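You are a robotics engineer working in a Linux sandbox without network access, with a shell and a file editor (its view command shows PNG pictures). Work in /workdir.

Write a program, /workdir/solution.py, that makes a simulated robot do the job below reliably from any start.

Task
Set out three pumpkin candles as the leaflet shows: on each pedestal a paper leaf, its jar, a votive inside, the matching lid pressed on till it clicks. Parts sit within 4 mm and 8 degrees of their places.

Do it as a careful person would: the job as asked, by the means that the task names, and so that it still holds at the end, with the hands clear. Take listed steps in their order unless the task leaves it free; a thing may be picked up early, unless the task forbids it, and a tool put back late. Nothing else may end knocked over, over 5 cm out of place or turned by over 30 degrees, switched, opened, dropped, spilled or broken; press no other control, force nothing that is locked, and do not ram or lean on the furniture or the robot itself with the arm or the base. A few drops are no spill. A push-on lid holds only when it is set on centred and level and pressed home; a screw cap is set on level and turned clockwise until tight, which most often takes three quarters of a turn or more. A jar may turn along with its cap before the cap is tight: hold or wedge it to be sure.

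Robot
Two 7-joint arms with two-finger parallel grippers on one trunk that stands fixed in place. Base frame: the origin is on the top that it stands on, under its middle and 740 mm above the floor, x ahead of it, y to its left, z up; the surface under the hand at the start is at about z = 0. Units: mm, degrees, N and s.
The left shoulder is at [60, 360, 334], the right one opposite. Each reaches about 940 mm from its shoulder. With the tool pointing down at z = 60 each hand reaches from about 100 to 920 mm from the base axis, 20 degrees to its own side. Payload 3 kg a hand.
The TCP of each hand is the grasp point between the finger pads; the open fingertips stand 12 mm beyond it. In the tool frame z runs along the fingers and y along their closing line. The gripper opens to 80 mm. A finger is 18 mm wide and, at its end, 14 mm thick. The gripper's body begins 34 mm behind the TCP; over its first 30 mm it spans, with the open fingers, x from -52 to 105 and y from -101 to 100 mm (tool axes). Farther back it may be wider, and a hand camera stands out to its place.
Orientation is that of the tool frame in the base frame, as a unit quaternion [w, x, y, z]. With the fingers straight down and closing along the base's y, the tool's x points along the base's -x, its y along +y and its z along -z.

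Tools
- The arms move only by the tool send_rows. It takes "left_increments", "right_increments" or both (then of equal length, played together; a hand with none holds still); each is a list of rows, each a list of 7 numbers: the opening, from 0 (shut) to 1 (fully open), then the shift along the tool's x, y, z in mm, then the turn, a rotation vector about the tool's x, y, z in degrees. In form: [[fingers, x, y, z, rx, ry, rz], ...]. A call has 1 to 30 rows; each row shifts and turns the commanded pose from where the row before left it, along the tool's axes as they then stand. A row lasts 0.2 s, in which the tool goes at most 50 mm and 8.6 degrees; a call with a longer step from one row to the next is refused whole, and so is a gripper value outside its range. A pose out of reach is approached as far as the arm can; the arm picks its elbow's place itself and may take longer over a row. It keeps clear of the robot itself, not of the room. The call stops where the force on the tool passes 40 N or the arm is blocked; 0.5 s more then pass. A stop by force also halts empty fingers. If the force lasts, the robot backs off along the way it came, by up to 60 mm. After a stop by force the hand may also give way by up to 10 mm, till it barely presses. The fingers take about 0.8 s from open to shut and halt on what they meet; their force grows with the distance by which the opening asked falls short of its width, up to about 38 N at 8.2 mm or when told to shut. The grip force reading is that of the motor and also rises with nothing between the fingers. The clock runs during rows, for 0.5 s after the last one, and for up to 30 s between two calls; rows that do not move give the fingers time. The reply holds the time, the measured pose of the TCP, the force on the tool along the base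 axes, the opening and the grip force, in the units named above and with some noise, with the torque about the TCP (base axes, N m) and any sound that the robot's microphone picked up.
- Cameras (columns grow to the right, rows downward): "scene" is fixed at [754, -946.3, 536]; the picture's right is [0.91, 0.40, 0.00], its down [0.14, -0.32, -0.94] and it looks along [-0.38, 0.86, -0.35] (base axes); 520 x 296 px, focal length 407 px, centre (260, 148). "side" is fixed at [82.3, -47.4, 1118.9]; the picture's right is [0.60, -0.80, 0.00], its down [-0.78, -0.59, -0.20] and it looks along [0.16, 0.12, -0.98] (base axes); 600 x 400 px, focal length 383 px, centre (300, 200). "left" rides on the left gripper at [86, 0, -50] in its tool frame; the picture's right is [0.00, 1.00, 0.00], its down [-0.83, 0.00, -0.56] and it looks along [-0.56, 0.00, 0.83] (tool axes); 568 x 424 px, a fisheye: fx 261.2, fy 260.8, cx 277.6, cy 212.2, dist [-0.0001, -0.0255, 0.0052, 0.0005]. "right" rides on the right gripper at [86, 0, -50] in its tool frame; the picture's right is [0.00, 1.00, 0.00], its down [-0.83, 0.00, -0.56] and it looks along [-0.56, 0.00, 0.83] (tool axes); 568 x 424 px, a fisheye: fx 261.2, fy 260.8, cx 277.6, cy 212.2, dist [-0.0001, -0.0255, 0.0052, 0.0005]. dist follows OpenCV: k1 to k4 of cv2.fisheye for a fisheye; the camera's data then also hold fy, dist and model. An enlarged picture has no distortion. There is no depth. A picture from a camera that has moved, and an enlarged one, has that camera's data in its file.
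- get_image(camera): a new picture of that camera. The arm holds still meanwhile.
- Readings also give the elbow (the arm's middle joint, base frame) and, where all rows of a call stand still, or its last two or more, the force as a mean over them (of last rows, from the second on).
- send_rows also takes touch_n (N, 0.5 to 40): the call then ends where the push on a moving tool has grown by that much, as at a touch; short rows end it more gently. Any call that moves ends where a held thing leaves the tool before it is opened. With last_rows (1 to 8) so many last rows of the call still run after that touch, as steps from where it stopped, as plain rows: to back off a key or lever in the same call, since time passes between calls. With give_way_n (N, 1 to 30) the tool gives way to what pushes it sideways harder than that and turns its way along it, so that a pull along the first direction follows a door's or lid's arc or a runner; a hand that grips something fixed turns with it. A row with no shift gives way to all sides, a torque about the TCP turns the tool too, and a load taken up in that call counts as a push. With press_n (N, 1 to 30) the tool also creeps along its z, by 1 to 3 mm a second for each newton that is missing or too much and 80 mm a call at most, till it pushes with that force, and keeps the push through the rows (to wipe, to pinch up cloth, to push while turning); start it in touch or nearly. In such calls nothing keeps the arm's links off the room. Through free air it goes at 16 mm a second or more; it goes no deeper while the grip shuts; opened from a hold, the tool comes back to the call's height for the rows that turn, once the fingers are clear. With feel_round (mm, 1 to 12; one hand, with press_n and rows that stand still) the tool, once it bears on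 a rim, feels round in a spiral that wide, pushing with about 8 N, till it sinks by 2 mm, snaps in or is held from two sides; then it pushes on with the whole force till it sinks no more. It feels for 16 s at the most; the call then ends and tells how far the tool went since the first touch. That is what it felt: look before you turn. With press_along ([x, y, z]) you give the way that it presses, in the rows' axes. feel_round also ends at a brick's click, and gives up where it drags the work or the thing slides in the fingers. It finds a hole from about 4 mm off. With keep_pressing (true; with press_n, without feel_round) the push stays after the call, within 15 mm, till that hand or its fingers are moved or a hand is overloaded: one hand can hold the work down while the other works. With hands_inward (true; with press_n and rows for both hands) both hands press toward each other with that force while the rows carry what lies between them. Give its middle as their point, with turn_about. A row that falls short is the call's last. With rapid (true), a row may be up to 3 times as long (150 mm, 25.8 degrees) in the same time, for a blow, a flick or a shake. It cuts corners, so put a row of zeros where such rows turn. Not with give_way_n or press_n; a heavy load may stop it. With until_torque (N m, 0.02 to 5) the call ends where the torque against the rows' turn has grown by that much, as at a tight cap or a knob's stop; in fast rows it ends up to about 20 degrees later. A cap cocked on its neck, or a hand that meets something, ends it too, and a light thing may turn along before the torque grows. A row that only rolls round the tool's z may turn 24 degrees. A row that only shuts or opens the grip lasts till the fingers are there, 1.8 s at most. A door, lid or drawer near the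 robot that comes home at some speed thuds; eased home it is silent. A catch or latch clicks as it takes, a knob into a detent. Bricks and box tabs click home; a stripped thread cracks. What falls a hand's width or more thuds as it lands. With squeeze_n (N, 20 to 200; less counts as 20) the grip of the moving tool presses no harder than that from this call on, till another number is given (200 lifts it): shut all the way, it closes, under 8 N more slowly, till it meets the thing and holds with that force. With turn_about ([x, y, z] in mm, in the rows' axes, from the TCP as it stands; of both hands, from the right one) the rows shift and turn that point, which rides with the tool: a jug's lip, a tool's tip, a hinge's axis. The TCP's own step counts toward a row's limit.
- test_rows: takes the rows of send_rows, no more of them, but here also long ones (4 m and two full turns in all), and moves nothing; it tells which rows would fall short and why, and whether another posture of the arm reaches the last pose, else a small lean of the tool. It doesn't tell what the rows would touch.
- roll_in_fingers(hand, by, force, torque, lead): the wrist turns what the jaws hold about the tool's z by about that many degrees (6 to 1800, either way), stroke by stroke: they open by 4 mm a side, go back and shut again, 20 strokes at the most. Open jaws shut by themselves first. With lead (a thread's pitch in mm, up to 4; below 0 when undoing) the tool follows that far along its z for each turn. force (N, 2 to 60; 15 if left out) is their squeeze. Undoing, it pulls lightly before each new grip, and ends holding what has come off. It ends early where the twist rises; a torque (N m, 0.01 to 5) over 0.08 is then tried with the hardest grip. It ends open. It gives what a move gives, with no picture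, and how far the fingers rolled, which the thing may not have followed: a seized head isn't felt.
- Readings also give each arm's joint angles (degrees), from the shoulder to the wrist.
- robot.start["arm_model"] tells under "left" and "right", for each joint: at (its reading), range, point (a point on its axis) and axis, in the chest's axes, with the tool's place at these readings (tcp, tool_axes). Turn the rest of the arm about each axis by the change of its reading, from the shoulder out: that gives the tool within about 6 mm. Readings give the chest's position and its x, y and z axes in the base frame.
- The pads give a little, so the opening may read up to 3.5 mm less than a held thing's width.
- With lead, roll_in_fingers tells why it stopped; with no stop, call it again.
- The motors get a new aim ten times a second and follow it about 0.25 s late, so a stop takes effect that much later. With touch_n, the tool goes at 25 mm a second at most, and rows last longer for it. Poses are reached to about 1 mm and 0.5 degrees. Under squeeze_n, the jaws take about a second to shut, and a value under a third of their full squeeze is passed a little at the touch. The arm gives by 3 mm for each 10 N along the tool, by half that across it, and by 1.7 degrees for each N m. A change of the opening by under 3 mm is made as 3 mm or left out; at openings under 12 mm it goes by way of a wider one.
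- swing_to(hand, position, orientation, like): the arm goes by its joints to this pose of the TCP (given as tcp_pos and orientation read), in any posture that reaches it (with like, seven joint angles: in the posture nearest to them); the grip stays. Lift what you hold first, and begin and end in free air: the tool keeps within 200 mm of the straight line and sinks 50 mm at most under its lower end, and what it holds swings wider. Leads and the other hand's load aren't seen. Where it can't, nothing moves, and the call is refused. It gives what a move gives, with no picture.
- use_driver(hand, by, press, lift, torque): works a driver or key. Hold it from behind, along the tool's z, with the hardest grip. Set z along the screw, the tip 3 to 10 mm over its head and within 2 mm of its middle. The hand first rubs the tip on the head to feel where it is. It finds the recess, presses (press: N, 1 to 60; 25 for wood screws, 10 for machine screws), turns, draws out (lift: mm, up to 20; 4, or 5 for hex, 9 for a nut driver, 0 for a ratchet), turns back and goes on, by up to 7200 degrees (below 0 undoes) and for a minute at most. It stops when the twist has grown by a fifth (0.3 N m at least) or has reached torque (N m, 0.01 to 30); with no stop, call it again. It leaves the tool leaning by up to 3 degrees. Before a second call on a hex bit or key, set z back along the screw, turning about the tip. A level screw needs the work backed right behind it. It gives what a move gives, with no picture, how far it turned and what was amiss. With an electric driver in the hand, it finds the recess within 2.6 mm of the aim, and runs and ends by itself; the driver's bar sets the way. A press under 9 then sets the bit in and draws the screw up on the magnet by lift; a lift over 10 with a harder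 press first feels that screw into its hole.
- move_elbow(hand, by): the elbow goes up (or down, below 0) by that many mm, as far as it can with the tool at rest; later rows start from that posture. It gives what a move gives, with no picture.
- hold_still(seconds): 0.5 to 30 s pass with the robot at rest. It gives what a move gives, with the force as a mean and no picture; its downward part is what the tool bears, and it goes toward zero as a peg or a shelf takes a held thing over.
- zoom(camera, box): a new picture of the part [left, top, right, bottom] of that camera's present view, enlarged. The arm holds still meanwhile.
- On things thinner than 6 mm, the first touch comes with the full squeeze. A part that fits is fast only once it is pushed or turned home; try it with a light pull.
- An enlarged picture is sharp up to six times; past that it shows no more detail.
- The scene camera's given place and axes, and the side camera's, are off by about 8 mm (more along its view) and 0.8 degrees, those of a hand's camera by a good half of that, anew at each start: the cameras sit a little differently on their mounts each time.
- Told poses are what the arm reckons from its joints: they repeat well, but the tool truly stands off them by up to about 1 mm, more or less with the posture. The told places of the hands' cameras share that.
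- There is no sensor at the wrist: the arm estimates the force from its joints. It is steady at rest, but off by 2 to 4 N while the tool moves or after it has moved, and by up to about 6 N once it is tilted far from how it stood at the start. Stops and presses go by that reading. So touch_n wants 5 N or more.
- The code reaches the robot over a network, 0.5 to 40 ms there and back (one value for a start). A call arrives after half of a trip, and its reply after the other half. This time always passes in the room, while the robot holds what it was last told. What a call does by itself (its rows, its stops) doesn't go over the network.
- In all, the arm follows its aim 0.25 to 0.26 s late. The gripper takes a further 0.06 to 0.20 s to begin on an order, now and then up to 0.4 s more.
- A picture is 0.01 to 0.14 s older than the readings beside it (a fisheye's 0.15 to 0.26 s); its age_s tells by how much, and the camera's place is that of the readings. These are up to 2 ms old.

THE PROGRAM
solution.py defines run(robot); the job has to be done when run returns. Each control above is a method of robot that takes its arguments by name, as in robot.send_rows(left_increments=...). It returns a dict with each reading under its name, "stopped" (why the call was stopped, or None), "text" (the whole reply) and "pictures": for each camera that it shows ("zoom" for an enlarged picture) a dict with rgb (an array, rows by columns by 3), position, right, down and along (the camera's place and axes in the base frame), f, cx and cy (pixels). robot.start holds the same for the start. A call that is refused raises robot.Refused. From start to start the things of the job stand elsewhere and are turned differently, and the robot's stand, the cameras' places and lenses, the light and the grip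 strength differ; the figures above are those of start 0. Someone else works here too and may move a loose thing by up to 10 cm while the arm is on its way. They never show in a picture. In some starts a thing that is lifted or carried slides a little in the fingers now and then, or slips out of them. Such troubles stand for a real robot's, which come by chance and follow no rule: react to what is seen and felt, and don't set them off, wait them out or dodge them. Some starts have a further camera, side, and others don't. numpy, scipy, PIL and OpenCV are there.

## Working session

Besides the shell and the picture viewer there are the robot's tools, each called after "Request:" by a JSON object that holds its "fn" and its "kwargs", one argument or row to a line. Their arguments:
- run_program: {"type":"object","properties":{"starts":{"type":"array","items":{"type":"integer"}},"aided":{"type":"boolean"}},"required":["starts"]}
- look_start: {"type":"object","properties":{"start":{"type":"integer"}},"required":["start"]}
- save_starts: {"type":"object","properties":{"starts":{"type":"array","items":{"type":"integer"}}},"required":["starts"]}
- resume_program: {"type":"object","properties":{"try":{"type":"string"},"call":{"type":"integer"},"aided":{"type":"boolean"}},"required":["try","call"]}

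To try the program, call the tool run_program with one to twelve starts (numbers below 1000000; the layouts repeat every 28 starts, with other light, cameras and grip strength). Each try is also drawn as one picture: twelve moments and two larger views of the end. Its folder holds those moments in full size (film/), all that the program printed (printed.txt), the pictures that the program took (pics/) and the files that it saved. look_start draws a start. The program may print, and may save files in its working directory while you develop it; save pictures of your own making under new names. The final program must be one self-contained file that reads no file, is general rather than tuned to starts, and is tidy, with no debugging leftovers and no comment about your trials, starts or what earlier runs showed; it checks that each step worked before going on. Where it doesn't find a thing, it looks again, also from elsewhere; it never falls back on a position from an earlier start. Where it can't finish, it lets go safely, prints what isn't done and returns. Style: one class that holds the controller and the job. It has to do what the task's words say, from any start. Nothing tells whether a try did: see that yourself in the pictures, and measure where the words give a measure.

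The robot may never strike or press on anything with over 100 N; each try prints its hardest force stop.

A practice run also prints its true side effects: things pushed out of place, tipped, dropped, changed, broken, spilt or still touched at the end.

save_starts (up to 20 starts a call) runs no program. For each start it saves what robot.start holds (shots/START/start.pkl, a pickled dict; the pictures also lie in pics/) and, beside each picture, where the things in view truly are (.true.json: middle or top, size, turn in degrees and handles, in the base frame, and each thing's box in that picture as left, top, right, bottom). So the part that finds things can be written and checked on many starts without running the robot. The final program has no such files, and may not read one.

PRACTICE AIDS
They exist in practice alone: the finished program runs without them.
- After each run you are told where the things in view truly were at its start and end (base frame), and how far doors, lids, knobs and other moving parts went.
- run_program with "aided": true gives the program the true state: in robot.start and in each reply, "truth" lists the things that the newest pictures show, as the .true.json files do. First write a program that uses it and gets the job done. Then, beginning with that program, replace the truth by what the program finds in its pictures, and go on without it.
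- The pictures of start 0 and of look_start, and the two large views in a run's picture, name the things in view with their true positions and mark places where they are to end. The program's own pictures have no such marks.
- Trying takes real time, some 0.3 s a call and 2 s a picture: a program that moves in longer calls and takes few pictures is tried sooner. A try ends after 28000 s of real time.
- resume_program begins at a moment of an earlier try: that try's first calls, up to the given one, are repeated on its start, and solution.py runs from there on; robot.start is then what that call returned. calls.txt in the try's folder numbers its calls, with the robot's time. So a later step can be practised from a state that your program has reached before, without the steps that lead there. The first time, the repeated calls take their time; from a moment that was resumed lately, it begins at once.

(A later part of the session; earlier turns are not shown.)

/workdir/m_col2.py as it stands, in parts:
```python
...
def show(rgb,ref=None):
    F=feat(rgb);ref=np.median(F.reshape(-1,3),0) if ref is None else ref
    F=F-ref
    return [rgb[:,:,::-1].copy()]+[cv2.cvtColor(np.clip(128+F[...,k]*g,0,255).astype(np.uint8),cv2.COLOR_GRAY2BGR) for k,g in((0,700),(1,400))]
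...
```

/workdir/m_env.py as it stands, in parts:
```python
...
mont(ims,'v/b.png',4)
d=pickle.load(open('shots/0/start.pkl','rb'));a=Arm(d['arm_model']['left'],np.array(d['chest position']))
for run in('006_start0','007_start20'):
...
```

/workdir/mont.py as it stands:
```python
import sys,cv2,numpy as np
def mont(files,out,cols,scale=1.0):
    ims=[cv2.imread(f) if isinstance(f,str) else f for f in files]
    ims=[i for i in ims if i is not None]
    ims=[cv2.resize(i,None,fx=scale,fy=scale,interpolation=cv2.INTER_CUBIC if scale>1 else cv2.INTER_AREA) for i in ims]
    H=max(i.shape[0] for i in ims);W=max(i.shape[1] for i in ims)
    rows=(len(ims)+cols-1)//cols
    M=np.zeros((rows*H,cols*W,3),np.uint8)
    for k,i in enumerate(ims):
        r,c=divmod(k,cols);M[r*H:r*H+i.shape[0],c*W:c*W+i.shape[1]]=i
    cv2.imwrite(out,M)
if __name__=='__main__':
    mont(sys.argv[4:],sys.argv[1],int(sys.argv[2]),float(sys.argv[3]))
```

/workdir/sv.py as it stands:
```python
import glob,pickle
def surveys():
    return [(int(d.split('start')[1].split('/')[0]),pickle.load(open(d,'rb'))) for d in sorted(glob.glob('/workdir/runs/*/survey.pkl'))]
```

View /workdir/v/a.png

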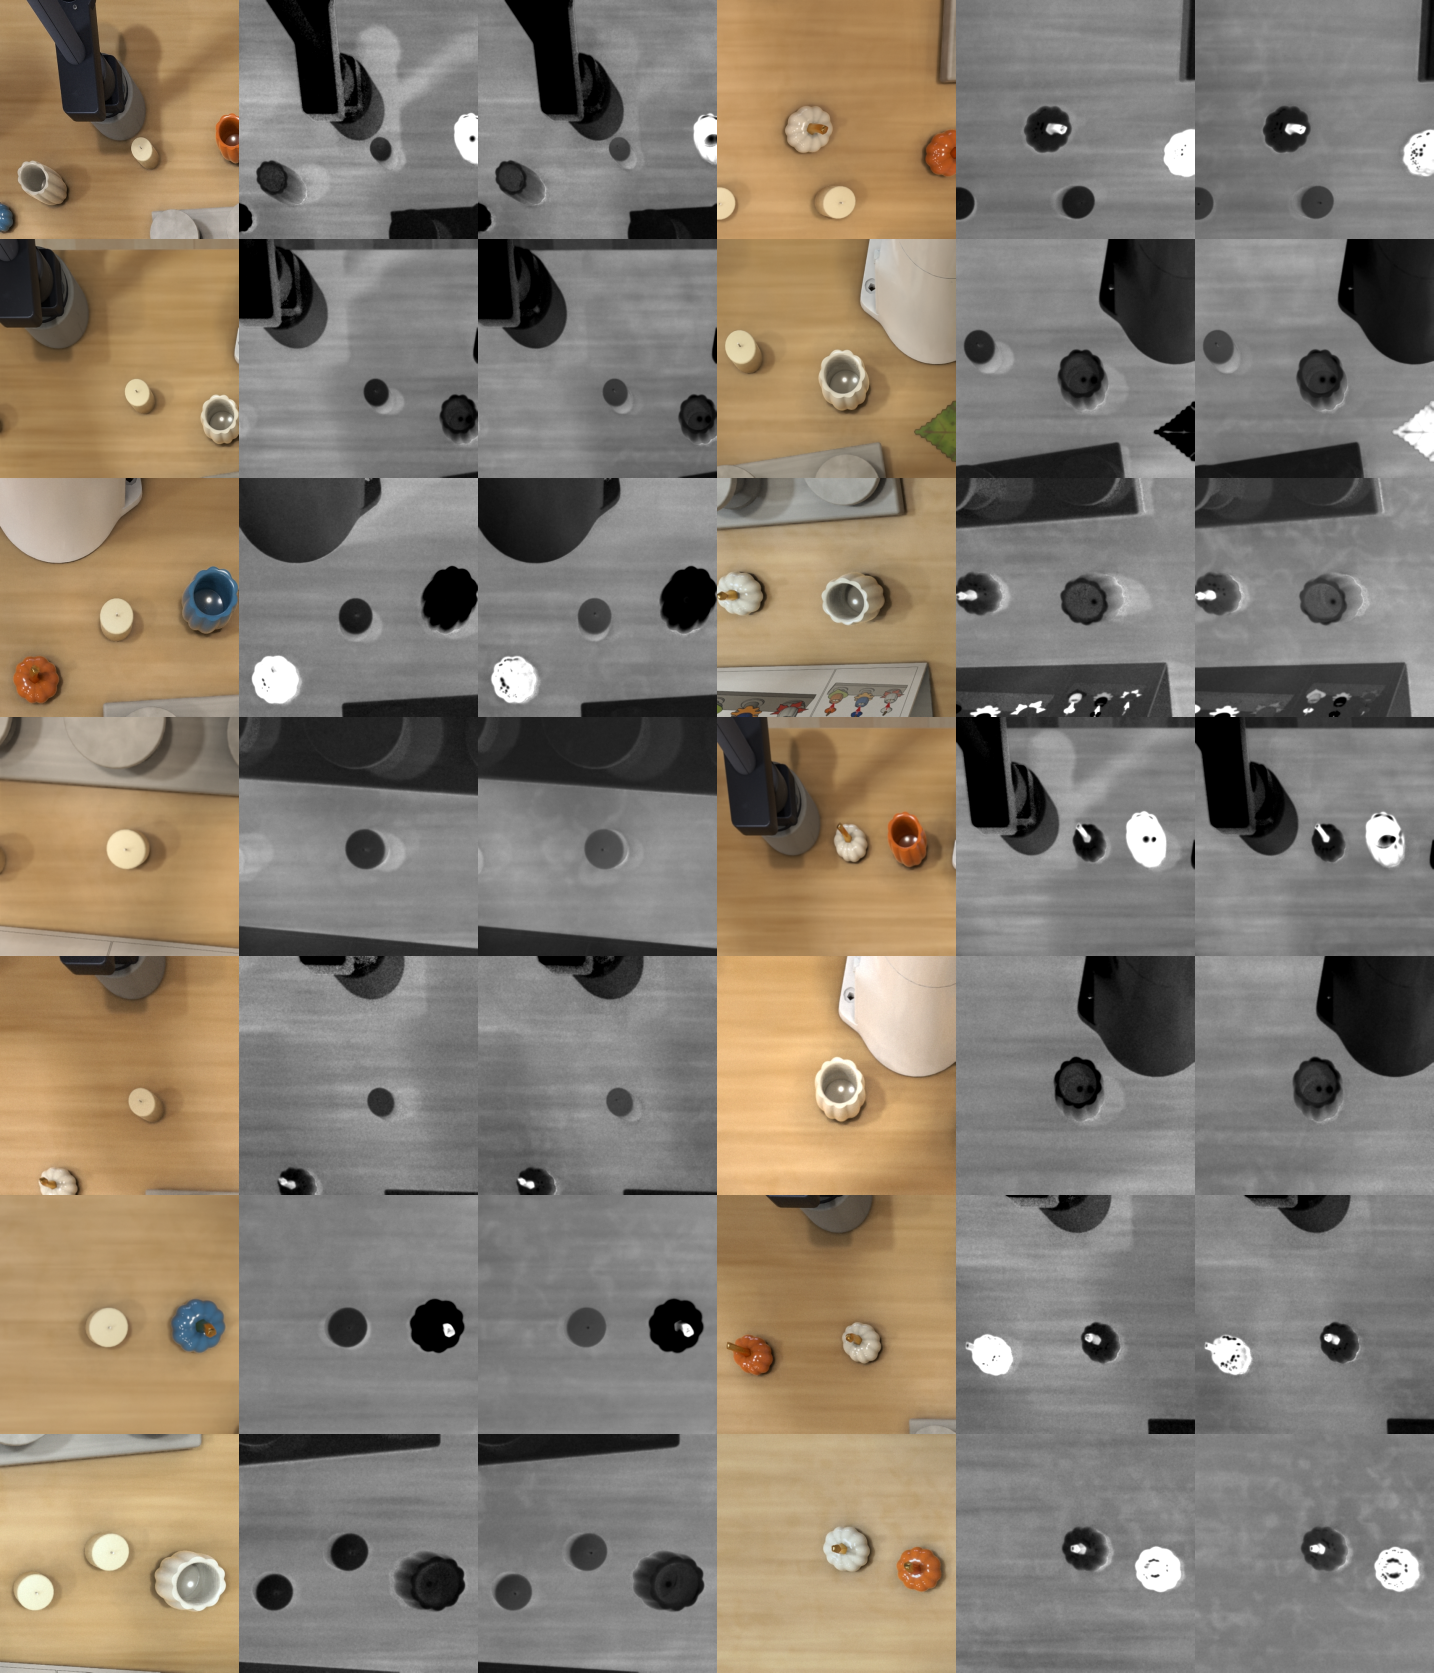

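View /workdir/v/b.png

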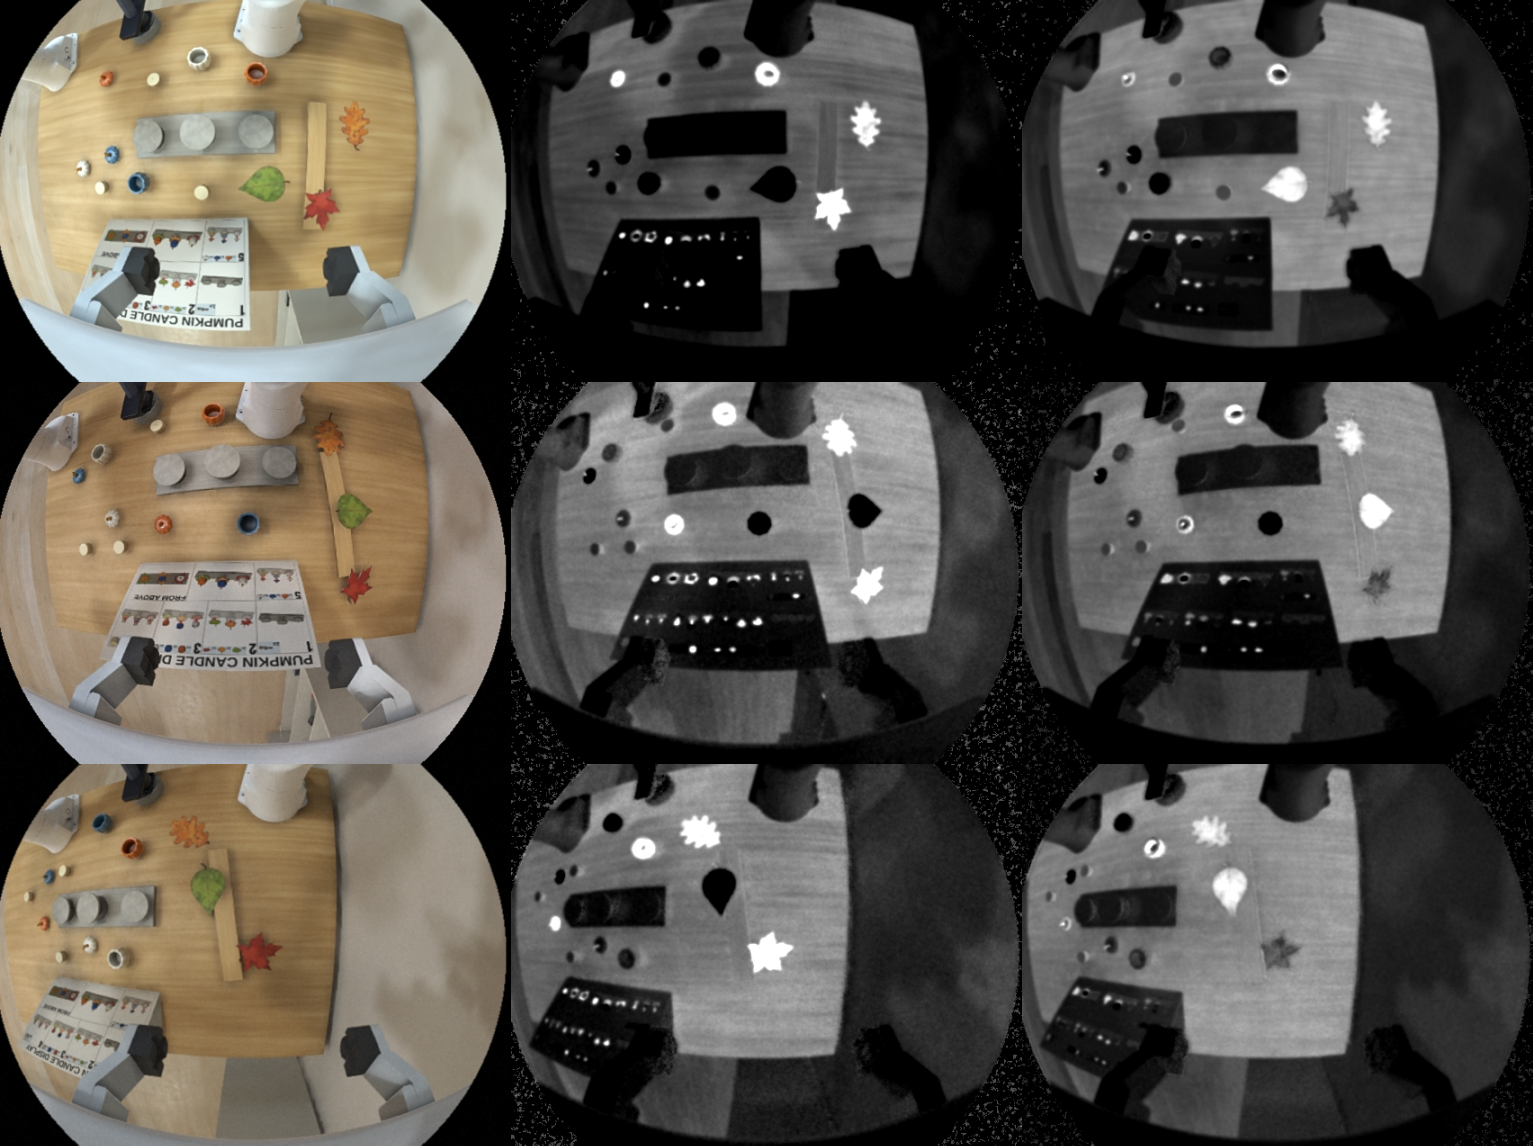

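```bash
mkdir -p /workdir/src && cd /workdir/src && cat > a_head.py <<'EOF'
"""Sets out three pumpkin candles on the riser, as the leaflet shows.

Units are mm, degrees and N.  A pose is a 4 x 4 matrix in the base frame.
"""
from types import SimpleNamespace as Record

import cv2
import numpy as np
from scipy.ndimage import gaussian_filter1d
from scipy.sparse.csgraph import dijkstra
from scipy.spatial.distance import cdist
from scipy.spatial.transform import Rotation


# ---------------------------------------------------------------- geometry

X, Y, Z = 0, 1, 2


def shift(x=0.0, y=0.0, z=0.0):
    pose = np.eye(4)
    pose[:3, 3] = x, y, z
    return pose


def spin(axis, degrees):
    """The turn, or stack of turns, about one axis."""
    angle = np.radians(degrees)
    i, j = (axis + 1) % 3, (axis + 2) % 3
    pose = np.zeros(np.shape(angle) + (4, 4)) + np.eye(4)
    pose[..., i, i] = pose[..., j, j] = np.cos(angle)
    pose[..., j, i], pose[..., i, j] = np.sin(angle), -np.sin(angle)
    return pose


def apply(pose, points):
    return np.asarray(points, float) @ pose[..., :3, :3].swapaxes(-1, -2) + pose[..., None, :3, 3]


def nudged(pose, step):
    """The pose shifted by step[:3] and turned about its origin by the rotation vector step[3:]."""
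    moved = pose.copy()
    moved[:3, 3] += step[:3]
    moved[:3, :3] = Rotation.from_rotvec(step[3:], degrees=True).as_matrix() @ pose[:3, :3]
    return moved


def step_between(start, end):
    """The step that nudges one pose onto another."""
    turn = Rotation.from_matrix(end[..., :3, :3] @ start[..., :3, :3].swapaxes(-1, -2))
    return np.concatenate([end[..., :3, 3] - start[..., :3, 3], turn.as_rotvec(degrees=True)], -1)


def size(vector):
    return np.linalg.norm(vector, axis=-1)


def unit(vector):
    return vector / np.maximum(size(vector), 1e-9)[..., None]


def heading(pose):
    return np.degrees(np.arctan2(pose[1, 0], pose[0, 0]))


def tilt(pose):
    return np.degrees(np.arccos(np.clip(pose[2, 2], -1, 1)))


def lattice(*axes):
    return np.stack(np.meshgrid(*axes, indexing='ij'), -1).reshape(-1, len(axes)).astype(float)


def ring(radius, z, x=0.0, count=48):
    angle = np.linspace(0, 2 * np.pi, count, endpoint=False)
    return np.column_stack([x + radius * np.cos(angle), radius * np.sin(angle), np.full(count, z)])


def drum(radius, low, high, x=0.0):
    return np.vstack([ring(radius, low, x), ring(radius, high, x)])


def lobes(profile, dent):
    """The ten convex wedges of a pumpkin with this (radius, height) profile."""
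    angle = np.radians(np.linspace(-18, 18, 7))
    swell = 1 - dent * (1 - np.cos(5 * angle))
    wedge = [(r * s * np.cos(a), r * s * np.sin(a), z) for r, z in profile for a, s in zip(angle, swell)]
    wedge += [(0, 0, profile[0][1]), (0, 0, profile[-1][1])]
    return list(apply(spin(Z, np.arange(0, 360, 36)), wedge))


def tube(path):
    """The convex pieces of a stalk along (x, z, radius) stations."""
    path = np.array(path, float)
    lean = np.degrees(np.arctan2(np.gradient(path[:, 0]), np.gradient(path[:, 1])))
    rings = [apply(shift(x, 0, z) @ spin(Y, a), ring(r, 0, count=12)) for (x, z, r), a in zip(path, lean)]
    return [np.vstack(pair) for pair in zip(rings, rings[1:])]


def block(xs, ys, zs, frame=np.eye(4)):
    """A solid is a box in a frame of its own, its upright edges rounded out by a radius."""
    low, high = np.array([xs, ys, zs], float).T
    return Record(frame=frame @ shift(*(low + high) / 2), half=(high - low) / 2, radius=0.0)


def column(x, y, radius, low, high, frame=np.eye(4)):
    return Record(frame=frame @ shift(x, y, (low + high) / 2), half=np.array([0, 0, (high - low) / 2]),
                  radius=radius)


def placed(solids, pose):
    return [Record(frame=pose @ s.frame, half=s.half, radius=s.radius) for s in solids]


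def corners(solid):
    box = lattice(*[(-h, h) for h in solid.half])
    return apply(solid.frame, (box[:, None] + ring(solid.radius, 0, count=12)).reshape(-1, 3))


def distance(solid, points):
    """Signed distance of points from a solid."""
    out = np.abs((points - solid.frame[:3, 3]) @ solid.frame[:3, :3]) - solid.half
    x, y, z = out[..., 0], out[..., 1], out[..., 2]
    side = np.hypot(np.maximum(x, 0), np.maximum(y, 0)) + np.minimum(np.maximum(x, y), 0) - solid.radius
    return np.hypot(np.maximum(side, 0), np.maximum(z, 0)) + np.minimum(np.maximum(side, z), 0)


def beads(start, end, radius, count):
    """A row of balls, each (x, y, z, radius)."""
    return np.column_stack([np.linspace(start, end, count), np.full(count, radius)])


EOF
cat > b_vision.py <<'EOF'
# ---------------------------------------------------------------- vision

# Colours as (log red/green, log green/blue), less those of the table top.
PALETTE = [('table', 0.0, 0.0), ('table', 0.05, 0.08), ('pale', -0.11, -0.14), ('pale', -0.16, -0.28),
           ('blue', -0.42, -0.48), ('green', -0.25, 0.39), ('red', 0.62, -0.12),
           ('orange', 0.26, 0.34), ('orange', 0.48, 0.45), ('orange', 0.33, 0.08)]
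CONTRAST = np.array([2.5, 2.0, 1.0], np.float32)    # what two chromas and brightness count at an edge


def make_view(picture, mount=np.eye(4), table=None):
    """A picture with its camera, which sits off its told place by the mount."""
    told = shift(*picture['position'])
    axes = np.column_stack([picture['right'], picture['down'], picture['along']])
    told[:3, :3] = Rotation.from_matrix(axes).as_matrix()
    red, green, blue = cv2.split(np.log(picture['rgb'].astype(np.float32) + 8))
    return Record(told=told, pose=told @ mount, table=table, shape=red.shape,
                  f=np.array([picture['f'], picture.get('fy', picture['f'])]),
                  centre=np.array([picture['cx'], picture['cy']]) - 0.5,
                  dist=picture['dist'] if picture.get('model') == 'fisheye' else None,
                  pixels=np.dstack([red - green, green - blue, (red + green + blue) / 3]),
                  open=np.ones(red.shape, np.float32))


def project(camera, points):
    seen = (np.asarray(points, float) - camera.pose[:3, 3]) @ camera.pose[:3, :3]
    if camera.dist is None:
        return camera.centre + camera.f * seen[..., :2] / np.maximum(seen[..., 2:], 1)
    angle = np.arctan2(size(seen[..., :2]), seen[..., 2])[..., None]
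    bent = angle * np.polyval([*camera.dist[::-1], 1], np.minimum(angle, 1.3) ** 2)
    return camera.centre + camera.f * unit(seen[..., :2]) * bent


def sample(camera, image, points):
    """What the image holds where a 2-d array of points shows; zero outside it."""
    return cv2.remap(image, project(camera, points).astype(np.float32), None, cv2.INTER_LINEAR)


def aimed(view, target, radius, scale):
    """A virtual camera at the view's place that looks at a target with scale mm to the pixel."""
    ray = target - view.pose[:3, 3]
    down = unit(np.cross(ray, view.pose[:3, 0]))
    pose = view.pose.copy()
    pose[:3, :3] = np.column_stack([np.cross(down, unit(ray)), down, unit(ray)])
    half = int(radius / scale)
    return Record(pose=pose, f=size(ray) / scale, centre=half, dist=None, shape=(2 * half + 1,) * 2,
                  depth=size(ray))


def screen(camera):
    """The points, at its target's depth, that the pixels of a virtual camera show."""
    rows, columns = camera.shape
    flat = (lattice(range(rows), range(columns))[:, ::-1] - camera.centre) / camera.f
    return apply(camera.pose, np.column_stack([flat, np.ones(len(flat))]) * camera.depth).reshape(rows, columns, 3)


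def polygon(camera, piece):
    """The corners of a piece's outline, clockwise in the picture: a flat piece is taken as it
    is listed, any other as convex."""
    points, flat = piece
    pixels = np.clip(project(camera, points), -2e4, 2e4)
    if not flat:
        order = cv2.convexHull(pixels.astype(np.float32), returnPoints=False)[:, 0]
        points, pixels = points[order], pixels[order]
    if cv2.contourArea(pixels.astype(np.float32), oriented=True) < 0:
        points, pixels = points[::-1], pixels[::-1]
    return points, pixels


def posed(pieces, pose):
    return [(apply(pose, piece), np.ptp(piece[:, 2]) == 0) for piece in pieces]


def silhouette(camera, pieces):
    mask = np.zeros(camera.shape, np.uint8)
    for piece in pieces:
        cv2.fillPoly(mask, [np.round(polygon(camera, piece)[1] * 16).astype(np.int32)], 1, shift=4)
    return mask


def grown(mask, pixels):
    return cv2.dilate(mask, cv2.getStructuringElement(cv2.MORPH_ELLIPSE, (2 * pixels + 1,) * 2))


def contour(camera, kind, pose, gap):
    """Points along the visible edges of a thing, about gap pixels apart, with outward normals."""
    from_above = (camera.pose[:3, 3] - pose[:3, 3]) @ pose[:3, 2] > kind.middle[2]
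    cover, found = np.zeros(camera.shape, np.uint8), []
    for layer in kind.layers if from_above else kind.layers[::-1]:
        pieces = posed(layer, pose)
        outlines = [np.hstack(polygon(camera, piece)) for piece in pieces]
        starts = np.vstack(outlines)
        sides = np.vstack([np.roll(outline, -1, 0) for outline in outlines]) - starts
        ends = np.cumsum(size(sides[:, 3:]))
        along = np.arange(gap / 2, ends[-1], gap)
        side = np.searchsorted(ends, along)
        spots = starts[side] + sides[side] * (1 - (ends[side] - along) / size(sides[side, 3:]))[:, None]
        normals = unit(sides[side, 3:])[:, ::-1] * [1, -1]
        mask = np.zeros(camera.shape, np.uint8)
        for outline in outlines:
            cv2.fillPoly(mask, [np.round(outline[:, 3:] * 16).astype(np.int32)], 1, shift=4)
        u, v = np.clip(np.round(spots[:, 3:] + 1.7 * normals), 0, camera.shape[0] - 1).astype(int).T
        free = (mask[v, u] == 0) & (grown(cover, 2)[v, u] == 0)
        marks = np.tile([(free.sum() + 10) ** -0.5, layer is kind.layers[-1]], (len(spots), 1))
        found.append(np.hstack([spots, normals, marks])[free])
        cover |= mask
    found = np.vstack(found)
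    return Record(points=found[:, :3], pixels=found[:, 3:5], normals=found[:, 5:7],
                  weights=found[:, 7] / found[:, 7].sum(), outer=found[:, 8], cover=cover)


def colour_names(chroma):
    nearest = cdist(chroma.reshape(-1, 2), [entry[1:] for entry in PALETTE]).argmin(1)
    return np.array([entry[0] for entry in PALETTE])[nearest].reshape(chroma.shape[:-1])


def colour_map(view, colour):
    """How much each pixel of a view has the colour, from 0 to 1."""
    small = cv2.resize(view.pixels[..., :2], None, fx=0.5, fy=0.5, interpolation=cv2.INTER_AREA) - view.table
    wood = size(small) < 0.09
    if wood.mean() > 0.15:
        small -= np.median(small[wood], 0)
    return cv2.resize((colour_names(small) == colour).astype(np.float32), view.shape[::-1])


def match(view, hue, kind, guesses, slack):
    """Slides each guessed pose across the picture by up to slack mm, to where its edges and
    its colour agree best.  Returns (score, pose) pairs, best first."""
    middle = apply(guesses[0], [kind.middle])[0]
    camera = aimed(view, middle, kind.reach * 1.3 + slack, kind.grain)
    stamp = aimed(view, middle, kind.reach * 1.3, kind.grain)
    points = screen(camera)
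    blur = max(0.6, 0.5 * size(project(view, points[camera.centre, camera.centre + 1]) - project(view, middle)))
    usable = sample(view, view.open, points) > 0.99
    tint = (sample(view, cv2.GaussianBlur(hue, (0, 0), blur), points) - 0.4) * usable
    pixels = sample(view, cv2.GaussianBlur(view.pixels, (0, 0), blur), points) * CONTRAST
    across, down = (cv2.Sobel(pixels, -1, *order, scale=1 / 8) for order in ((1, 0), (0, 1)))
    inner = grown((~usable).astype(np.uint8), 2) == 0
    edges = []
    for angle in np.arange(8) * np.pi / 8:
        strength = size(across * np.cos(angle) + down * np.sin(angle))
        squarely = (strength ** 2 / ((across ** 2 + down ** 2).sum(-1) + 1e-9)) ** 4
        edges.append(np.where(inner, squarely * strength / (strength + 0.04), 0.25).astype(np.float32))
    edges = [cv2.GaussianBlur(edge, (0, 0), 0.8) for edge in edges]
    span = camera.shape[0] - stamp.shape[0] + 1
    results = []
    for guess in guesses:
        line = contour(stamp, kind, guess, 3)
        stencil = (2.0 * line.cover - grown(line.cover, 4)) / line.cover.sum()
        score = cv2.matchTemplate(tint.astype(np.float32), stencil.astype(np.float32), cv2.TM_CCORR) * kind.trust
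        sectors = np.round(np.arctan2(line.normals[:, 1], line.normals[:, 0]) * 8 / np.pi).astype(int) % 8
        for (u, v), sector, weight in zip(np.clip(np.round(line.pixels), 0, stamp.shape[0] - 1).astype(int),
                                          sectors, line.weights):
            score += weight * edges[sector][v:v + span, u:u + span]
        row, col = np.unravel_index(score.argmax(), score.shape)
        slide = points[row + stamp.centre, col + stamp.centre] - middle
        results.append((score[row, col], shift(*slide) @ guess))
    return sorted(results, key=lambda result: -result[0])


def edge_offsets(view, hue, kind, pose, reach):
    """Searches the picture for the edges of a thing, up to reach mm to either side of where the
    pose puts them."""
    camera = aimed(view, apply(pose, [kind.middle])[0], kind.reach * 1.4, kind.reach / 110)
    line = contour(camera, kind, pose, 4)
    rays = unit(line.points - view.pose[:3, 3])
    tangents = unit(np.cross(rays, line.normals @ camera.pose[:3, :2].T))
    normals = np.cross(tangents, rays)
    pixel = 1 / np.median(size(project(view, line.points + normals) - project(view, line.points)))
    blur = max(1.1 * pixel, reach / 12)
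    steps = np.linspace(-1, 1, 61) * (reach + 2 * blur)
    spacing = steps[1] - steps[0]
    across = line.points[:, None] + steps[:, None] * normals[:, None]
    profile = sum(sample(view, view.pixels, across + side * blur * tangents[:, None]) for side in (-1.5, 0, 1.5)) / 3
    slope = size(gaussian_filter1d(profile * CONTRAST, blur / spacing, axis=1, order=1)) * blur / spacing
    fade = -gaussian_filter1d(sample(view, hue, across), 7, axis=1, order=1, mode='nearest') * 7 / 0.4
    usable = sample(view, view.open, across) > 0.99
    usable = gaussian_filter1d(usable.astype(float), blur / spacing, axis=1) > 0.995
    peaks = (slope >= np.roll(slope, 1, 1)) & (slope >= np.roll(slope, -1, 1)) & usable & (np.abs(steps) <= reach)
    merit = peaks * np.sqrt(slope) * np.exp(-0.5 * (steps / reach) ** 2)
    merit *= 1 + 2 * kind.trust * line.outer[:, None] * np.clip(fade, 0, 1)
    rows, best = np.arange(len(merit)), np.clip(merit.argmax(1), 1, len(steps) - 2)
    before, top, after = (slope[rows, best + k] for k in (-1, 0, 1))
    offsets = steps[best] + spacing * np.clip(0.5 * (before - after) / np.minimum(before - 2 * top + after, -1e-9), -1, 1)
    shown = usable[:, len(steps) // 2]
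    return Record(points=line.points, normals=normals, offsets=offsets, pixel=pixel, weights=line.weights * shown,
                  sure=np.minimum(top / 0.03, 1) ** 2 * (merit.max(1) > 0))


def fit(views, hues, kind, pose, spread, reaches, mount=np.eye(4), mount_spread=(0,) * 6, frame=np.eye(4)):
    """Fits a thing's pose, and the camera's mount if that is given room, to the edges in the views.
    spread tells how far the pose may stray along and about the axes of frame.  Returns the pose
    and mount, the share of the edges that were in view, and the share of those that agree."""
    room = np.maximum(np.concatenate([spread, mount_spread]), 1e-4)
    axes, strayed = frame[:3, :3], np.zeros(12)
    for reach in reaches:
        found, slopes = [], []
        for view, hue in zip(views, hues):
            if any(mount_spread):
                view.pose = view.told @ mount
            edges = edge_offsets(view, hue, kind, pose, reach)
            lever = np.radians(np.cross(edges.points - pose[:3, 3], edges.normals))
            swing = np.radians(np.cross(edges.points - view.pose[:3, 3], edges.normals))
            eye = view.pose[:3, :3]
            slopes.append(np.hstack([edges.normals @ axes, lever @ axes, -edges.normals @ eye, -swing @ eye]))
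            found.append(np.column_stack([edges.offsets, edges.weights, edges.sure,
                                          np.full(len(lever), 0.25 + edges.pixel)]))
        slope = np.vstack(slopes)
        offsets, weights, sure, noise = np.vstack(found).T
        step = np.zeros(12)
        for share in (0.6, 0.4, 0.25, 0.2):
            scale = np.maximum(share * reach, noise)
            pull = 40 * weights * sure / (scale ** 2 * (1 + ((offsets - slope @ step) / scale) ** 2) ** 2)
            step = np.linalg.solve(slope.T * pull @ slope + np.diag(room ** -2),
                                   slope.T @ (pull * offsets) - strayed / room ** 2)
        strayed += step
        pose = nudged(pose, np.concatenate([axes @ step[:3], axes @ step[3:6]]))
        mount = mount @ nudged(np.eye(4), step[6:])
    agree = weights * sure * np.exp(-((offsets - slope @ step) / noise) ** 2)
    return Record(pose=pose, mount=mount, shown=weights.sum() / len(views), quality=agree.sum() / (weights.sum() + 1e-3))


EOF
cat > c_things.py <<'EOF'
# ---------------------------------------------------------------- the things

def leaf(half_outline):
    half = np.reshape(half_outline, (-1, 2))
    blade = np.vstack([half, half[-2:0:-1] * [1, -1]])
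    blade = np.column_stack([blade, np.full(len(blade), 0.5)])
    root = half[-1, 0]
    stalk = tube([(root + x, z, 2) for x, z in ((0, 2), (-4, 4), (-6.5, 9), (-8, 17), (-8.6, 26))])
    return Record(name='leaf', layers=[stalk, [blade]], middle=(0, 0, 0), reach=75, grain=2.5, trust=2.0)


MAPLE = leaf([61.3, 0, 35.4, 11.1, 34.7, 19.4, 6.4, 12.6, 16.7, 27.9, 11.6, 34.2, 16.8, 54.2, -7.3, 40.4, -16.4, 43,
              -27.5, 23.6, -34.9, 31.1, -56.5, 37.4, -48, 19.1, -49.5, 0])
OAK = leaf([68.3, 0, 67.6, 4.4, 64, 9.6, 60.6, 11, 51, 12.3, 46.3, 15.9, 46.4, 18.8, 51.2, 27.5, 50.9, 30.8, 46, 34.2,
            41.6, 34.2, 38, 32.3, 31.1, 25.6, 27.1, 25.3, 22.4, 29.3, 22.1, 32.2, 24, 43, 22.5, 46.6, 19.8, 47.9,
            14.5, 47.9, 9.5, 45.8, 6.3, 41.1, 3.5, 32.8, 0, 28.9, -5.9, 28.2, -7.8, 30.5, -9.3, 41.3, -11.6, 42.9,
            -14.6, 43, -20, 40.8, -23.2, 37.9, -27, 25.3, -29.3, 20.9, -32.6, 18.4, -34.4, 19.3, -36.7, 24.2,
            -41.5, 27, -46.4, 24.8, -49.3, 20.7, -52, 12.1, -58.7, 4.2, -59.3, 0])
BIRCH = leaf([67, 0, 66, 2, 61, 3.5, 51.5, 10.5, 41, 16.8, 31.5, 25.5, 19, 35.2, 4.6, 43.6, -3, 45.6, -11.5, 47.5,
              -21, 46.6, -28.4, 44.9, -35.3, 41.6, -42.4, 35.5, -49.3, 25.6, -53, 17.5, -54.6, 10, -54.3, 0])
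JAR = Record(name='jar', middle=(0, 0, 24), reach=36, grain=1.0, trust=0.5,
             layers=[[ring(20.6, 47.4)],
                     lobes([(21.2, 0.3), (23.7, 3), (27, 8), (29.1, 16), (29.7, 26), (29.3, 36), (27.5, 43), (27, 47.4)], 0.09)])
VOTIVE = Record(name='votive', middle=(0, 0, 15), reach=24, grain=0.8, trust=0.5,
                layers=[[ring(17.6, 30)], [np.vstack([drum(18.3, 0, 28.5), ring(17.3, 30)])]])
LID = Record(name='lid', middle=(0, 0, 20), reach=32, grain=0.9, trust=0.5,
             layers=[tube([(0, 22, 6.3), (0, 31.5, 4.85), (2.1, 40.7, 4.9), (5.9, 45.6, 4.8)]),
                     lobes([(25.7, 7.1), (26.4, 8.5), (25.5, 13.8), (23.7, 16.7), (19.9, 20), (13.6, 22.2)], 0.07)
                     + [drum(19, 0, 7)]])
PEDESTALS = [(-135, 40), (135, 56), (0, 75)]
RISER = Record(name='riser', middle=(0, 0, 30), reach=200, grain=3.0, trust=0.5,
               layers=[[drum(42, top - 8, top, x) for x, top in PEDESTALS], [lattice((-185, 185), (-55, 55), (0, 18))]])


EOF
cd /workdir && cat > t_vis.py <<'EOF'
import time,sys
exec(''.join(open(f'src/{n}.py').read() for n in('a_head','b_vision','c_things')))
from sv import *
from mont import mont
np.set_printoptions(suppress=True,precision=1,linewidth=200)
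def table_ref(v):
    g=lattice(range(100,600,10),range(-350,500,10),[0])[None];c=sample(v,cv2.GaussianBlur(v.pixels,(0,0),1),g)[0,:,:2]
    warm=c[c.sum(1)>=np.median(c.sum(1))];ref=np.median(warm,0)
    return np.median(c[size(c-ref)<0.1],0)
def draw(pic,v,kind,pose):
    im=pic['rgb'][:,:,::-1].copy();cam=aimed(v,apply(pose,[kind.middle])[0],kind.reach*1.4,kind.reach/110)
    for u in project(v,contour(cam,kind,pose,5).points):cv2.circle(im,(int(u[0]*16),int(u[1]*16)),14,(0,255,0),-1,shift=4)
    return im
def settle(v,pose,z):
    ray=pose[:3,3]-v.pose[:3,3];return shift(*(ray*(z-pose[2,3])/ray[2]))@pose
def crop(im,v,p,w=110):
    u=np.clip(project(v,p).astype(int),w,568-w);return cv2.resize(im[u[1]-w:u[1]+w,u[0]-w:u[0]+w],(240,240))
def rests(kind):
    Zs=lambda n,s:spin(Z,np.arange(0,n,s))
    if kind.name=='leaf':return [shift(z=8)@t for t in Zs(360,12)]
    if kind is JAR:return [*Zs(36,12),*[t@shift(-24,0,28)@spin(Y,88)@spin(Z,18) for t in Zs(360,15)]]
    if kind is VOTIVE:return [np.eye(4),*[t@shift(-15,0,18.3)@spin(Y,90) for t in Zs(360,15)]]
    return list(Zs(360,12))
if __name__=='__main__':
  ims=[];bad=[];E={}
  for s,d in surveys():
    ref={h:table_ref(make_view(d[h])) for h in('left','right')};mount={}
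    for h,t,p,z in d['zooms']:
        n=t['name'];c=np.array(t['centre'])
        if 'riser' not in n:continue
        v=make_view(z,table=ref[h]);hue=colour_map(v,'pale');T=shift(c[0],c[1],0)@spin(Z,t['yaw'])
        r=fit([v],[hue],RISER,T,[.3,.3,0,0,0,.3],(14,10,6,4,3,2),np.eye(4),[4,4,6,.4,.4,.4]);mount[h]=r.mount
        print(s,h,step_between(np.eye(4),r.mount).round(2),round(r.quality,2),end=' | ')
    print()
    for h,t,p,z in d['zooms']:
        n=t['name'];c=np.array(t['centre'])
        if 'riser' in n:continue
        col={'white':'pale','votive':'pale'}.get(n.split()[0],n.split()[0])
        true={'jar':JAR,'lid':LID,'candle':VOTIVE}.get(n.split()[-1]) or {'red':MAPLE,'orange':OAK,'green':BIRCH}[col]
        v=make_view(z,mount[h],ref[h]);hue=colour_map(v,col);res=[];t0=time.time()
        for kind in {'pale':[JAR,LID,VOTIVE],'orange':[OAK,JAR,LID],'blue':[JAR,LID],'red':[MAPLE],'green':[BIRCH]}[col]:
            G=[shift(p[0],p[1],0)@g for g in rests(kind)];M=match(v,hue,kind,G,22);best=None
            for sc,T in M[:3]:
                z0=[g for g in G if np.allclose(g[:3,:3],T[:3,:3])][0][2,3];T=settle(v,T,z0)
                if kind.name=='leaf':r=fit([v],[hue],kind,T,[20,20,6,10,10,20],(12,10,8,6,4,3,2,1.5))
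                else:r=fit([v],[hue],kind,T,[10,10,1.5,.3,.3,20] if tilt(T)<10 else [10,10,1.5,8,8,20],(4,3,2,1.5))
                r.kind=kind;r.sc=sc
                if best is None or r.quality>best.quality:best=r
            res.append(best)
        r=[x for x in res if x.kind is true][0];other=max([x.quality for x in res if x.kind is not true],default=0)
        mid=apply(r.pose,[[0,0,t['size'][2]/2]])[0];e=mid-c;per={'jar':36,'votive':1e-3}.get(true.name,360);ey=(heading(r.pose)-t['yaw']+per/2)%per-per/2
        E.setdefault((true.name,col),[]).append([*e,ey,tilt(r.pose)-t['tilt'],r.quality*100,(r.quality-other)*100,r.sc*100,(r.sc-max([x.sc for x in res if x.kind is not true],default=0))*100,(time.time()-t0)*10])
        if size(e[:2])>4 or abs(ey)>8 or abs(tilt(r.pose)-t['tilt'])>5 or r.quality-other<.1:
            print('   BAD',len(bad),s,n,e,round(ey),round(tilt(r.pose)),t['tilt'],round(r.quality,2),round(other,2));bad.append(crop(draw(z,v,true,r.pose),v,c,200 if true.name=='leaf' else 110))
  for k,e in E.items():e=np.array(e);print(k,'\n  med',np.median(e,0),'\n  min',e.min(0),'\n  max',e.max(0))
  if bad:mont(bad[:42],'v/a.png',7)
EOF
time python t_vis.py
```

```text
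10 left [-0.8  0.5 -4.6  0.  -0.2 -0.1] 0.7 | 10 right [-1.1 -0.8  7.2  0.  -0.3 -0.1] 0.77 | 
   BAD 0 10 votive candle [-4.3  2.8 -4.3] 0 101 0 0.62 0.39
   BAD 1 10 orange oak paper leaf [-3.6  2.  -0.3] 0 12 12 0.84 0.63
   BAD 2 10 green birch paper leaf [-1.6  4.6 -5.7] 1 3 0 0.69 0
   BAD 3 10 orange pumpkin jar [-1.4  2.7  0. ] -4 0 0 0.68 0.61
   BAD 4 10 orange jar lid [-0.5 -1.6 -0.3] 106 0 0 0.75 0.36
19 left [ 1.5  1.8 -2.1 -0.1  0.1  0.2] 0.61 | 19 right [-3.4  2.3 -2.4 -0.2 -0.1  0.1] 0.6 | 
   BAD 5 19 white pumpkin jar [ 3.7 -3.8  0.2] 0 0 0 0.85 0.54
   BAD 6 19 blue pumpkin jar [ 0.3 -0.6 -0.4] -3 0 0 0.53 0.5
   BAD 7 19 votive candle [ 1.5 -4.   0.3] 0 0 0 0.63 0.36
   BAD 8 19 votive candle [-3.9 -1.2 -2.6] 0 96 0 0.82 0.43
   BAD 9 19 white jar lid [ 2.2 -3.8 -0. ] -1 0 0 0.78 0.43
   BAD 10 19 blue jar lid [ 4.5 -3.9 -0.7] 0 0 0 0.61 0.39
4 left [ 0.6  1.3 -6.1  0.   0.   0.1] 0.77 | 4 right [-3.3 -0.6 -0.5  0.1 -0.4  0.2] 0.73 | 
   BAD 11 4 white pumpkin jar [0.2 0.7 1.2] -12 87 86 0.8 0.47
   BAD 12 4 votive candle [-2.9 -0.3 -1.2] 0 91 0 0.68 0.43
   BAD 13 4 green birch paper leaf [ 2.4  5.8 -4.2] 0 6 11 0.78 0
28 left [  0.3  -0.1 -11.8   0.2  -0.1   0.1] 0.62 | 28 right [-0.6  1.3 -2.7 -0.1 -0.   0.2] 0.62 | 
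   BAD 14 28 votive candle [-1.8 -2.4 -4.7] 0 102 0 0.77 0.39
   BAD 15 28 blue pumpkin jar [-2.3 -3.4 -0.4] -1 0 0 0.72 0.45
   BAD 16 28 white jar lid [1.4 0.5 0.6] 36 0 0 0.68 0.42
   BAD 17 28 blue jar lid [-2.9 -4.2 -0.7] -4 0 0 0.54 0.31
   BAD 18 28 orange jar lid [-0.8 -4.3 -0.8] -4 0 0 0.7 0.35
31 left [-2.7 -2.3 -6.   0.2 -0.2 -0.2] 0.78 | 31 right [-2.6  2.2 -0.5 -0.2 -0.1  0.1] 0.72 | 
   BAD 19 31 red maple paper leaf [-0.6  5.3 -3.3] 0 13 13 0.83 0
   BAD 20 31 votive candle [-2.8 -1.7 -3.9] 0 100 0 0.74 0.44
   BAD 21 31 green birch paper leaf [-0.7  6.3 -7.3] 0 1 0 0.75 0
   BAD 22 31 white jar lid [ 0.6 -2.6  0.6] -37 0 0 0.71 0.47
   BAD 23 31 orange jar lid [ 1.4 -4.4 -0.4] -36 0 0 0.81 0.34
34 left [-0.2 -0.7 -5.8  0.1 -0.2  0.1] 0.73 | 34 right [ 0.2 -0.9 -4.   0.2 -0.  -0.3] 0.8 | 
35 left [-0.5  0.4 -0.4 -0.   0.1 -0.2] 0.7 | 35 right [ -1.4   2.4 -10.1  -0.1  -0.1  -0.2] 0.77 | 
   BAD 24 35 orange jar lid [-1.1 -0.3 -0.7] 34 0 0 0.71 0.36
37 left [ 0.9 -0.2 -4.1  0.1  0.   0.1] 0.72 | 37 right [ 0.4 -0.2 -3.8  0.   0.3  0.1] 0.49 | 
   BAD 25 37 votive candle [0.9 4.5 0.4] 0 0 0 0.66 0.23
   BAD 26 37 orange oak paper leaf [-3.4  3.7 -3.5] 0 10 9 0.84 0.43
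   BAD 27 37 blue pumpkin jar [ 4.8  4.1 -0.9] 0 0 0 0.6 0.52
   BAD 28 37 orange jar lid [ 4.2  1.6 -0.6] -2 0 0 0.63 0.33
39 left [-1.6 -1.8 -9.1  0.3 -0.3  0.3] 0.75 | 39 right [-2.4  3.1 -5.6 -0.2 -0.1  0.2] 0.66 | 
   BAD 29 39 votive candle [-4.9 -3.4 -4.5] 0 102 0 0.86 0.46
   BAD 30 39 votive candle [-2.6 -3.6 -4.7] 0 102 0 0.83 0.31
   BAD 31 39 orange jar lid [ 1.1 -1.  -0.8] 35 0 0 0.75 0.27
40 left [ 0.3 -0.5 -4.7  0.1  0.2 -0.4] 0.75 | 40 right [-1.8  0.9 -6.  -0.   0.2 -0. ] 0.66 | 
   BAD 32 40 votive candle [-2.9 -3.8 -4.2] 0 101 0 0.8 0.49
   BAD 33 40 green birch paper leaf [ 0.9  6.2 -8.9] 0 1 0 0.81 0
   BAD 34 40 white jar lid [ 1.5 -0.9 -0.3] 180 0 0 0.77 0.44
43 left [ 1.1  3.4  1.4 -0.3 -0.   0. ] 0.6 | 43 right [-1.2  2.2 -5.5 -0.1  0.1  0.2] 0.57 | 
   BAD 35 43 votive candle [-3.  -2.1 -3.2] 0 98 0 0.82 0.43
   BAD 36 43 orange oak paper leaf [-3.8  2.  -5.5] 0 16 16 0.82 0.46
   BAD 37 43 green birch paper leaf [ -3.5   3.1 -11.5] 0 0 0 0.74 0
   BAD 38 43 white jar lid [-1.3 -0.4  0.4] 35 0 0 0.76 0.4
45 left [ 0.6 -2.2 -1.4  0.2  0.1 -0.5] 0.76 | 45 right [-0.1 -0.8 -1.8  0.1  0.1 -0.2] 0.58 | 
   BAD 39 45 orange oak paper leaf [-0.6  5.1 -0.8] -1 7 7 0.86 0.53
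   BAD 40 45 green birch paper leaf [ 0.4  6.8 -7.7] -1 0 0 0.82 0
48 left [ 3.6  2.9 -6.9 -0.1  0.2  0.4] 0.75 | 48 right [-0.6  1.2 -1.3 -0.1 -0.   0.3] 0.79 | 
   BAD 41 48 votive candle [-1.1 -2.9 -5. ] 0 102 0 0.78 0.41
   BAD 42 48 votive candle [-0.  -4.4 -0. ] 0 0 0 0.62 0.25
   BAD 43 48 white jar lid [-1.6 -5.5  0.7] -1 0 0 0.71 0.42
   BAD 44 48 blue jar lid [-0.8 -4.5 -0.8] 0 0 0 0.74 0.37
   BAD 45 48 orange jar lid [-3.1 -2.7 -0.2] -1 0 0 0.85 0.39
51 left [-2.6  1.7 -1.8 -0.1 -0.2 -0.4] 0.48 | 51 right [ 1.6  6.   3.4 -0.7  0.1  0.1] 0.77 | 
   BAD 46 51 green birch paper leaf [ -4.9  -2.7 -10.5] 0 6 9 0.66 0
   BAD 47 51 orange pumpkin jar [ 0.9  1.6 -0.4] -1 0 0 0.74 0.69
   BAD 48 51 white jar lid [-2.  -1.   0.5] -37 0 0 0.73 0.5
54 left [ 1.2  1.  -5.2 -0.   0.1  0. ] 0.76 | 54 right [-5.5  2.1  0.3 -0.2 -0.3 -0.2] 0.72 | 
   BAD 49 54 votive candle [-1.3 -4.6 -3.5] 0 98 0 0.79 0.43
   BAD 50 54 blue jar lid [-0.2 -4.1 -0.9] -1 0 0 0.69 0.33
('leaf', 'red') 
  med [  1.2   2.2  -0.9   0.1   0.1  86.   86.  168.1 168.1   1.4] 
  min [ -1.1  -0.9  -6.7  -0.7  -1.3  79.8  79.8 140.5 140.5   1.3] 
  max [  3.5   5.3   2.5   0.6   1.8  89.7  89.7 204.5 204.5   1.7]
('jar', 'pale') 
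  med [ 0.2 -0.3  0.8 -0.9  0.  77.4 20.8 89.  20.8  3.6] 
  min [ -1.1  -3.8   0.2 -12.1   0.   65.   12.4  74.4   2.    3.5] 
  max [ 3.7  1.7  1.4 -0.2  1.  86.6 33.2 99.9 36.9  4. ]
('votive', 'pale') 
  med [-0.4 -1.2 -0.  -0.   0.1 65.5 33.3 85.8 50.9  3.6] 
  min [-4.9 -4.6 -5.  -0.   0.  56.1 19.2 62.2 23.2  3.4] 
  max [  2.9   4.5   0.6   0.  102.4  85.7  52.2 106.3  75.9   4. ]
('leaf', 'orange') 
  med [ -0.9   2.   -0.3   0.2   0.2  86.2  39.1 160.1 115.2   3.9] 
  min [ -3.8  -1.   -5.5  -0.9  -0.7  79.2  20.9 125.9  78.8   3.8] 
  max [  0.4   5.1   4.7   0.9   0.6  91.1  48.  194.8 147.1   4.3]
('jar', 'blue') 
  med [-0.1  0.5  0.1 -0.7  0.  76.7 26.3 85.9 20.2  2.7] 
  min [-2.3 -3.8 -0.9 -3.3  0.  52.9  2.7 74.7  4.6  2.6] 
  max [ 4.8  4.1  0.8  0.5  0.1 82.2 39.2 92.3 25.6  2.9]
('leaf', 'green') 
  med [ -0.7   2.9  -5.7   0.2   0.5  74.3  74.3 168.  168.    1.2] 
  min [ -4.9  -2.7 -11.5  -0.6  -4.7  64.9  64.9 154.2 154.2   1.1] 
  max [  2.4   6.8   3.3   0.9   4.1  83.   83.  183.1 183.1   1.3]
('jar', 'orange') 
  med [ 0.2  0.6 -0.1 -0.6  0.  75.8 24.9 94.9 17.7  4. ] 
  min [-2.  -1.  -0.7 -4.5  0.  66.4  4.8 82.8 -2.7  3.9] 
  max [ 1.2  2.7  0.3  1.2  0.1 84.8 32.4 99.8 31.1  4.5]
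('lid', 'pale') 
  med [ 0.1 -1.   0.5 -1.   0.1 75.2 29.2 88.5 37.9  3.6] 
  min [ -2.   -5.5  -0.3 -37.    0.   67.6  20.5  74.2  21.4   3.4] 
  max [  2.2   0.5   0.7 179.7   0.1  79.7  40.9  94.8  47.1   3.9]
('lid', 'blue') 
  med [ 0.2 -2.2 -0.6 -1.3  0.  65.8 32.7 90.1 41.4  2.6] 
  min [-2.9 -4.5 -0.9 -3.8  0.  47.5 14.7 78.9 33.7  2.5] 
  max [ 4.5  1.6 -0.2  1.6  0.1 79.9 46.5 95.  48.5  2.9]
('lid', 'orange') 
  med [-0.8 -1.  -0.5 -0.9  0.  74.1 39.7 92.1 39.   4.1] 
  min [ -3.1  -4.4  -0.8 -36.3   0.   63.   22.8  87.9  33.7   3.8] 
  max [  4.2   1.6  -0.  105.9   0.1  85.1  51.7  99.3  44.3   4.4]
real	1m1.915s
user	1m1.659s
sys	0m0.348s
```

```bash
cd /workdir && ls src && wc -l src/* t_vis.py
```

```text
a_head.py
b_vision.py
c_things.py
  132 src/a_head.py
  221 src/b_vision.py
   34 src/c_things.py
   56 t_vis.py
  443 total
```

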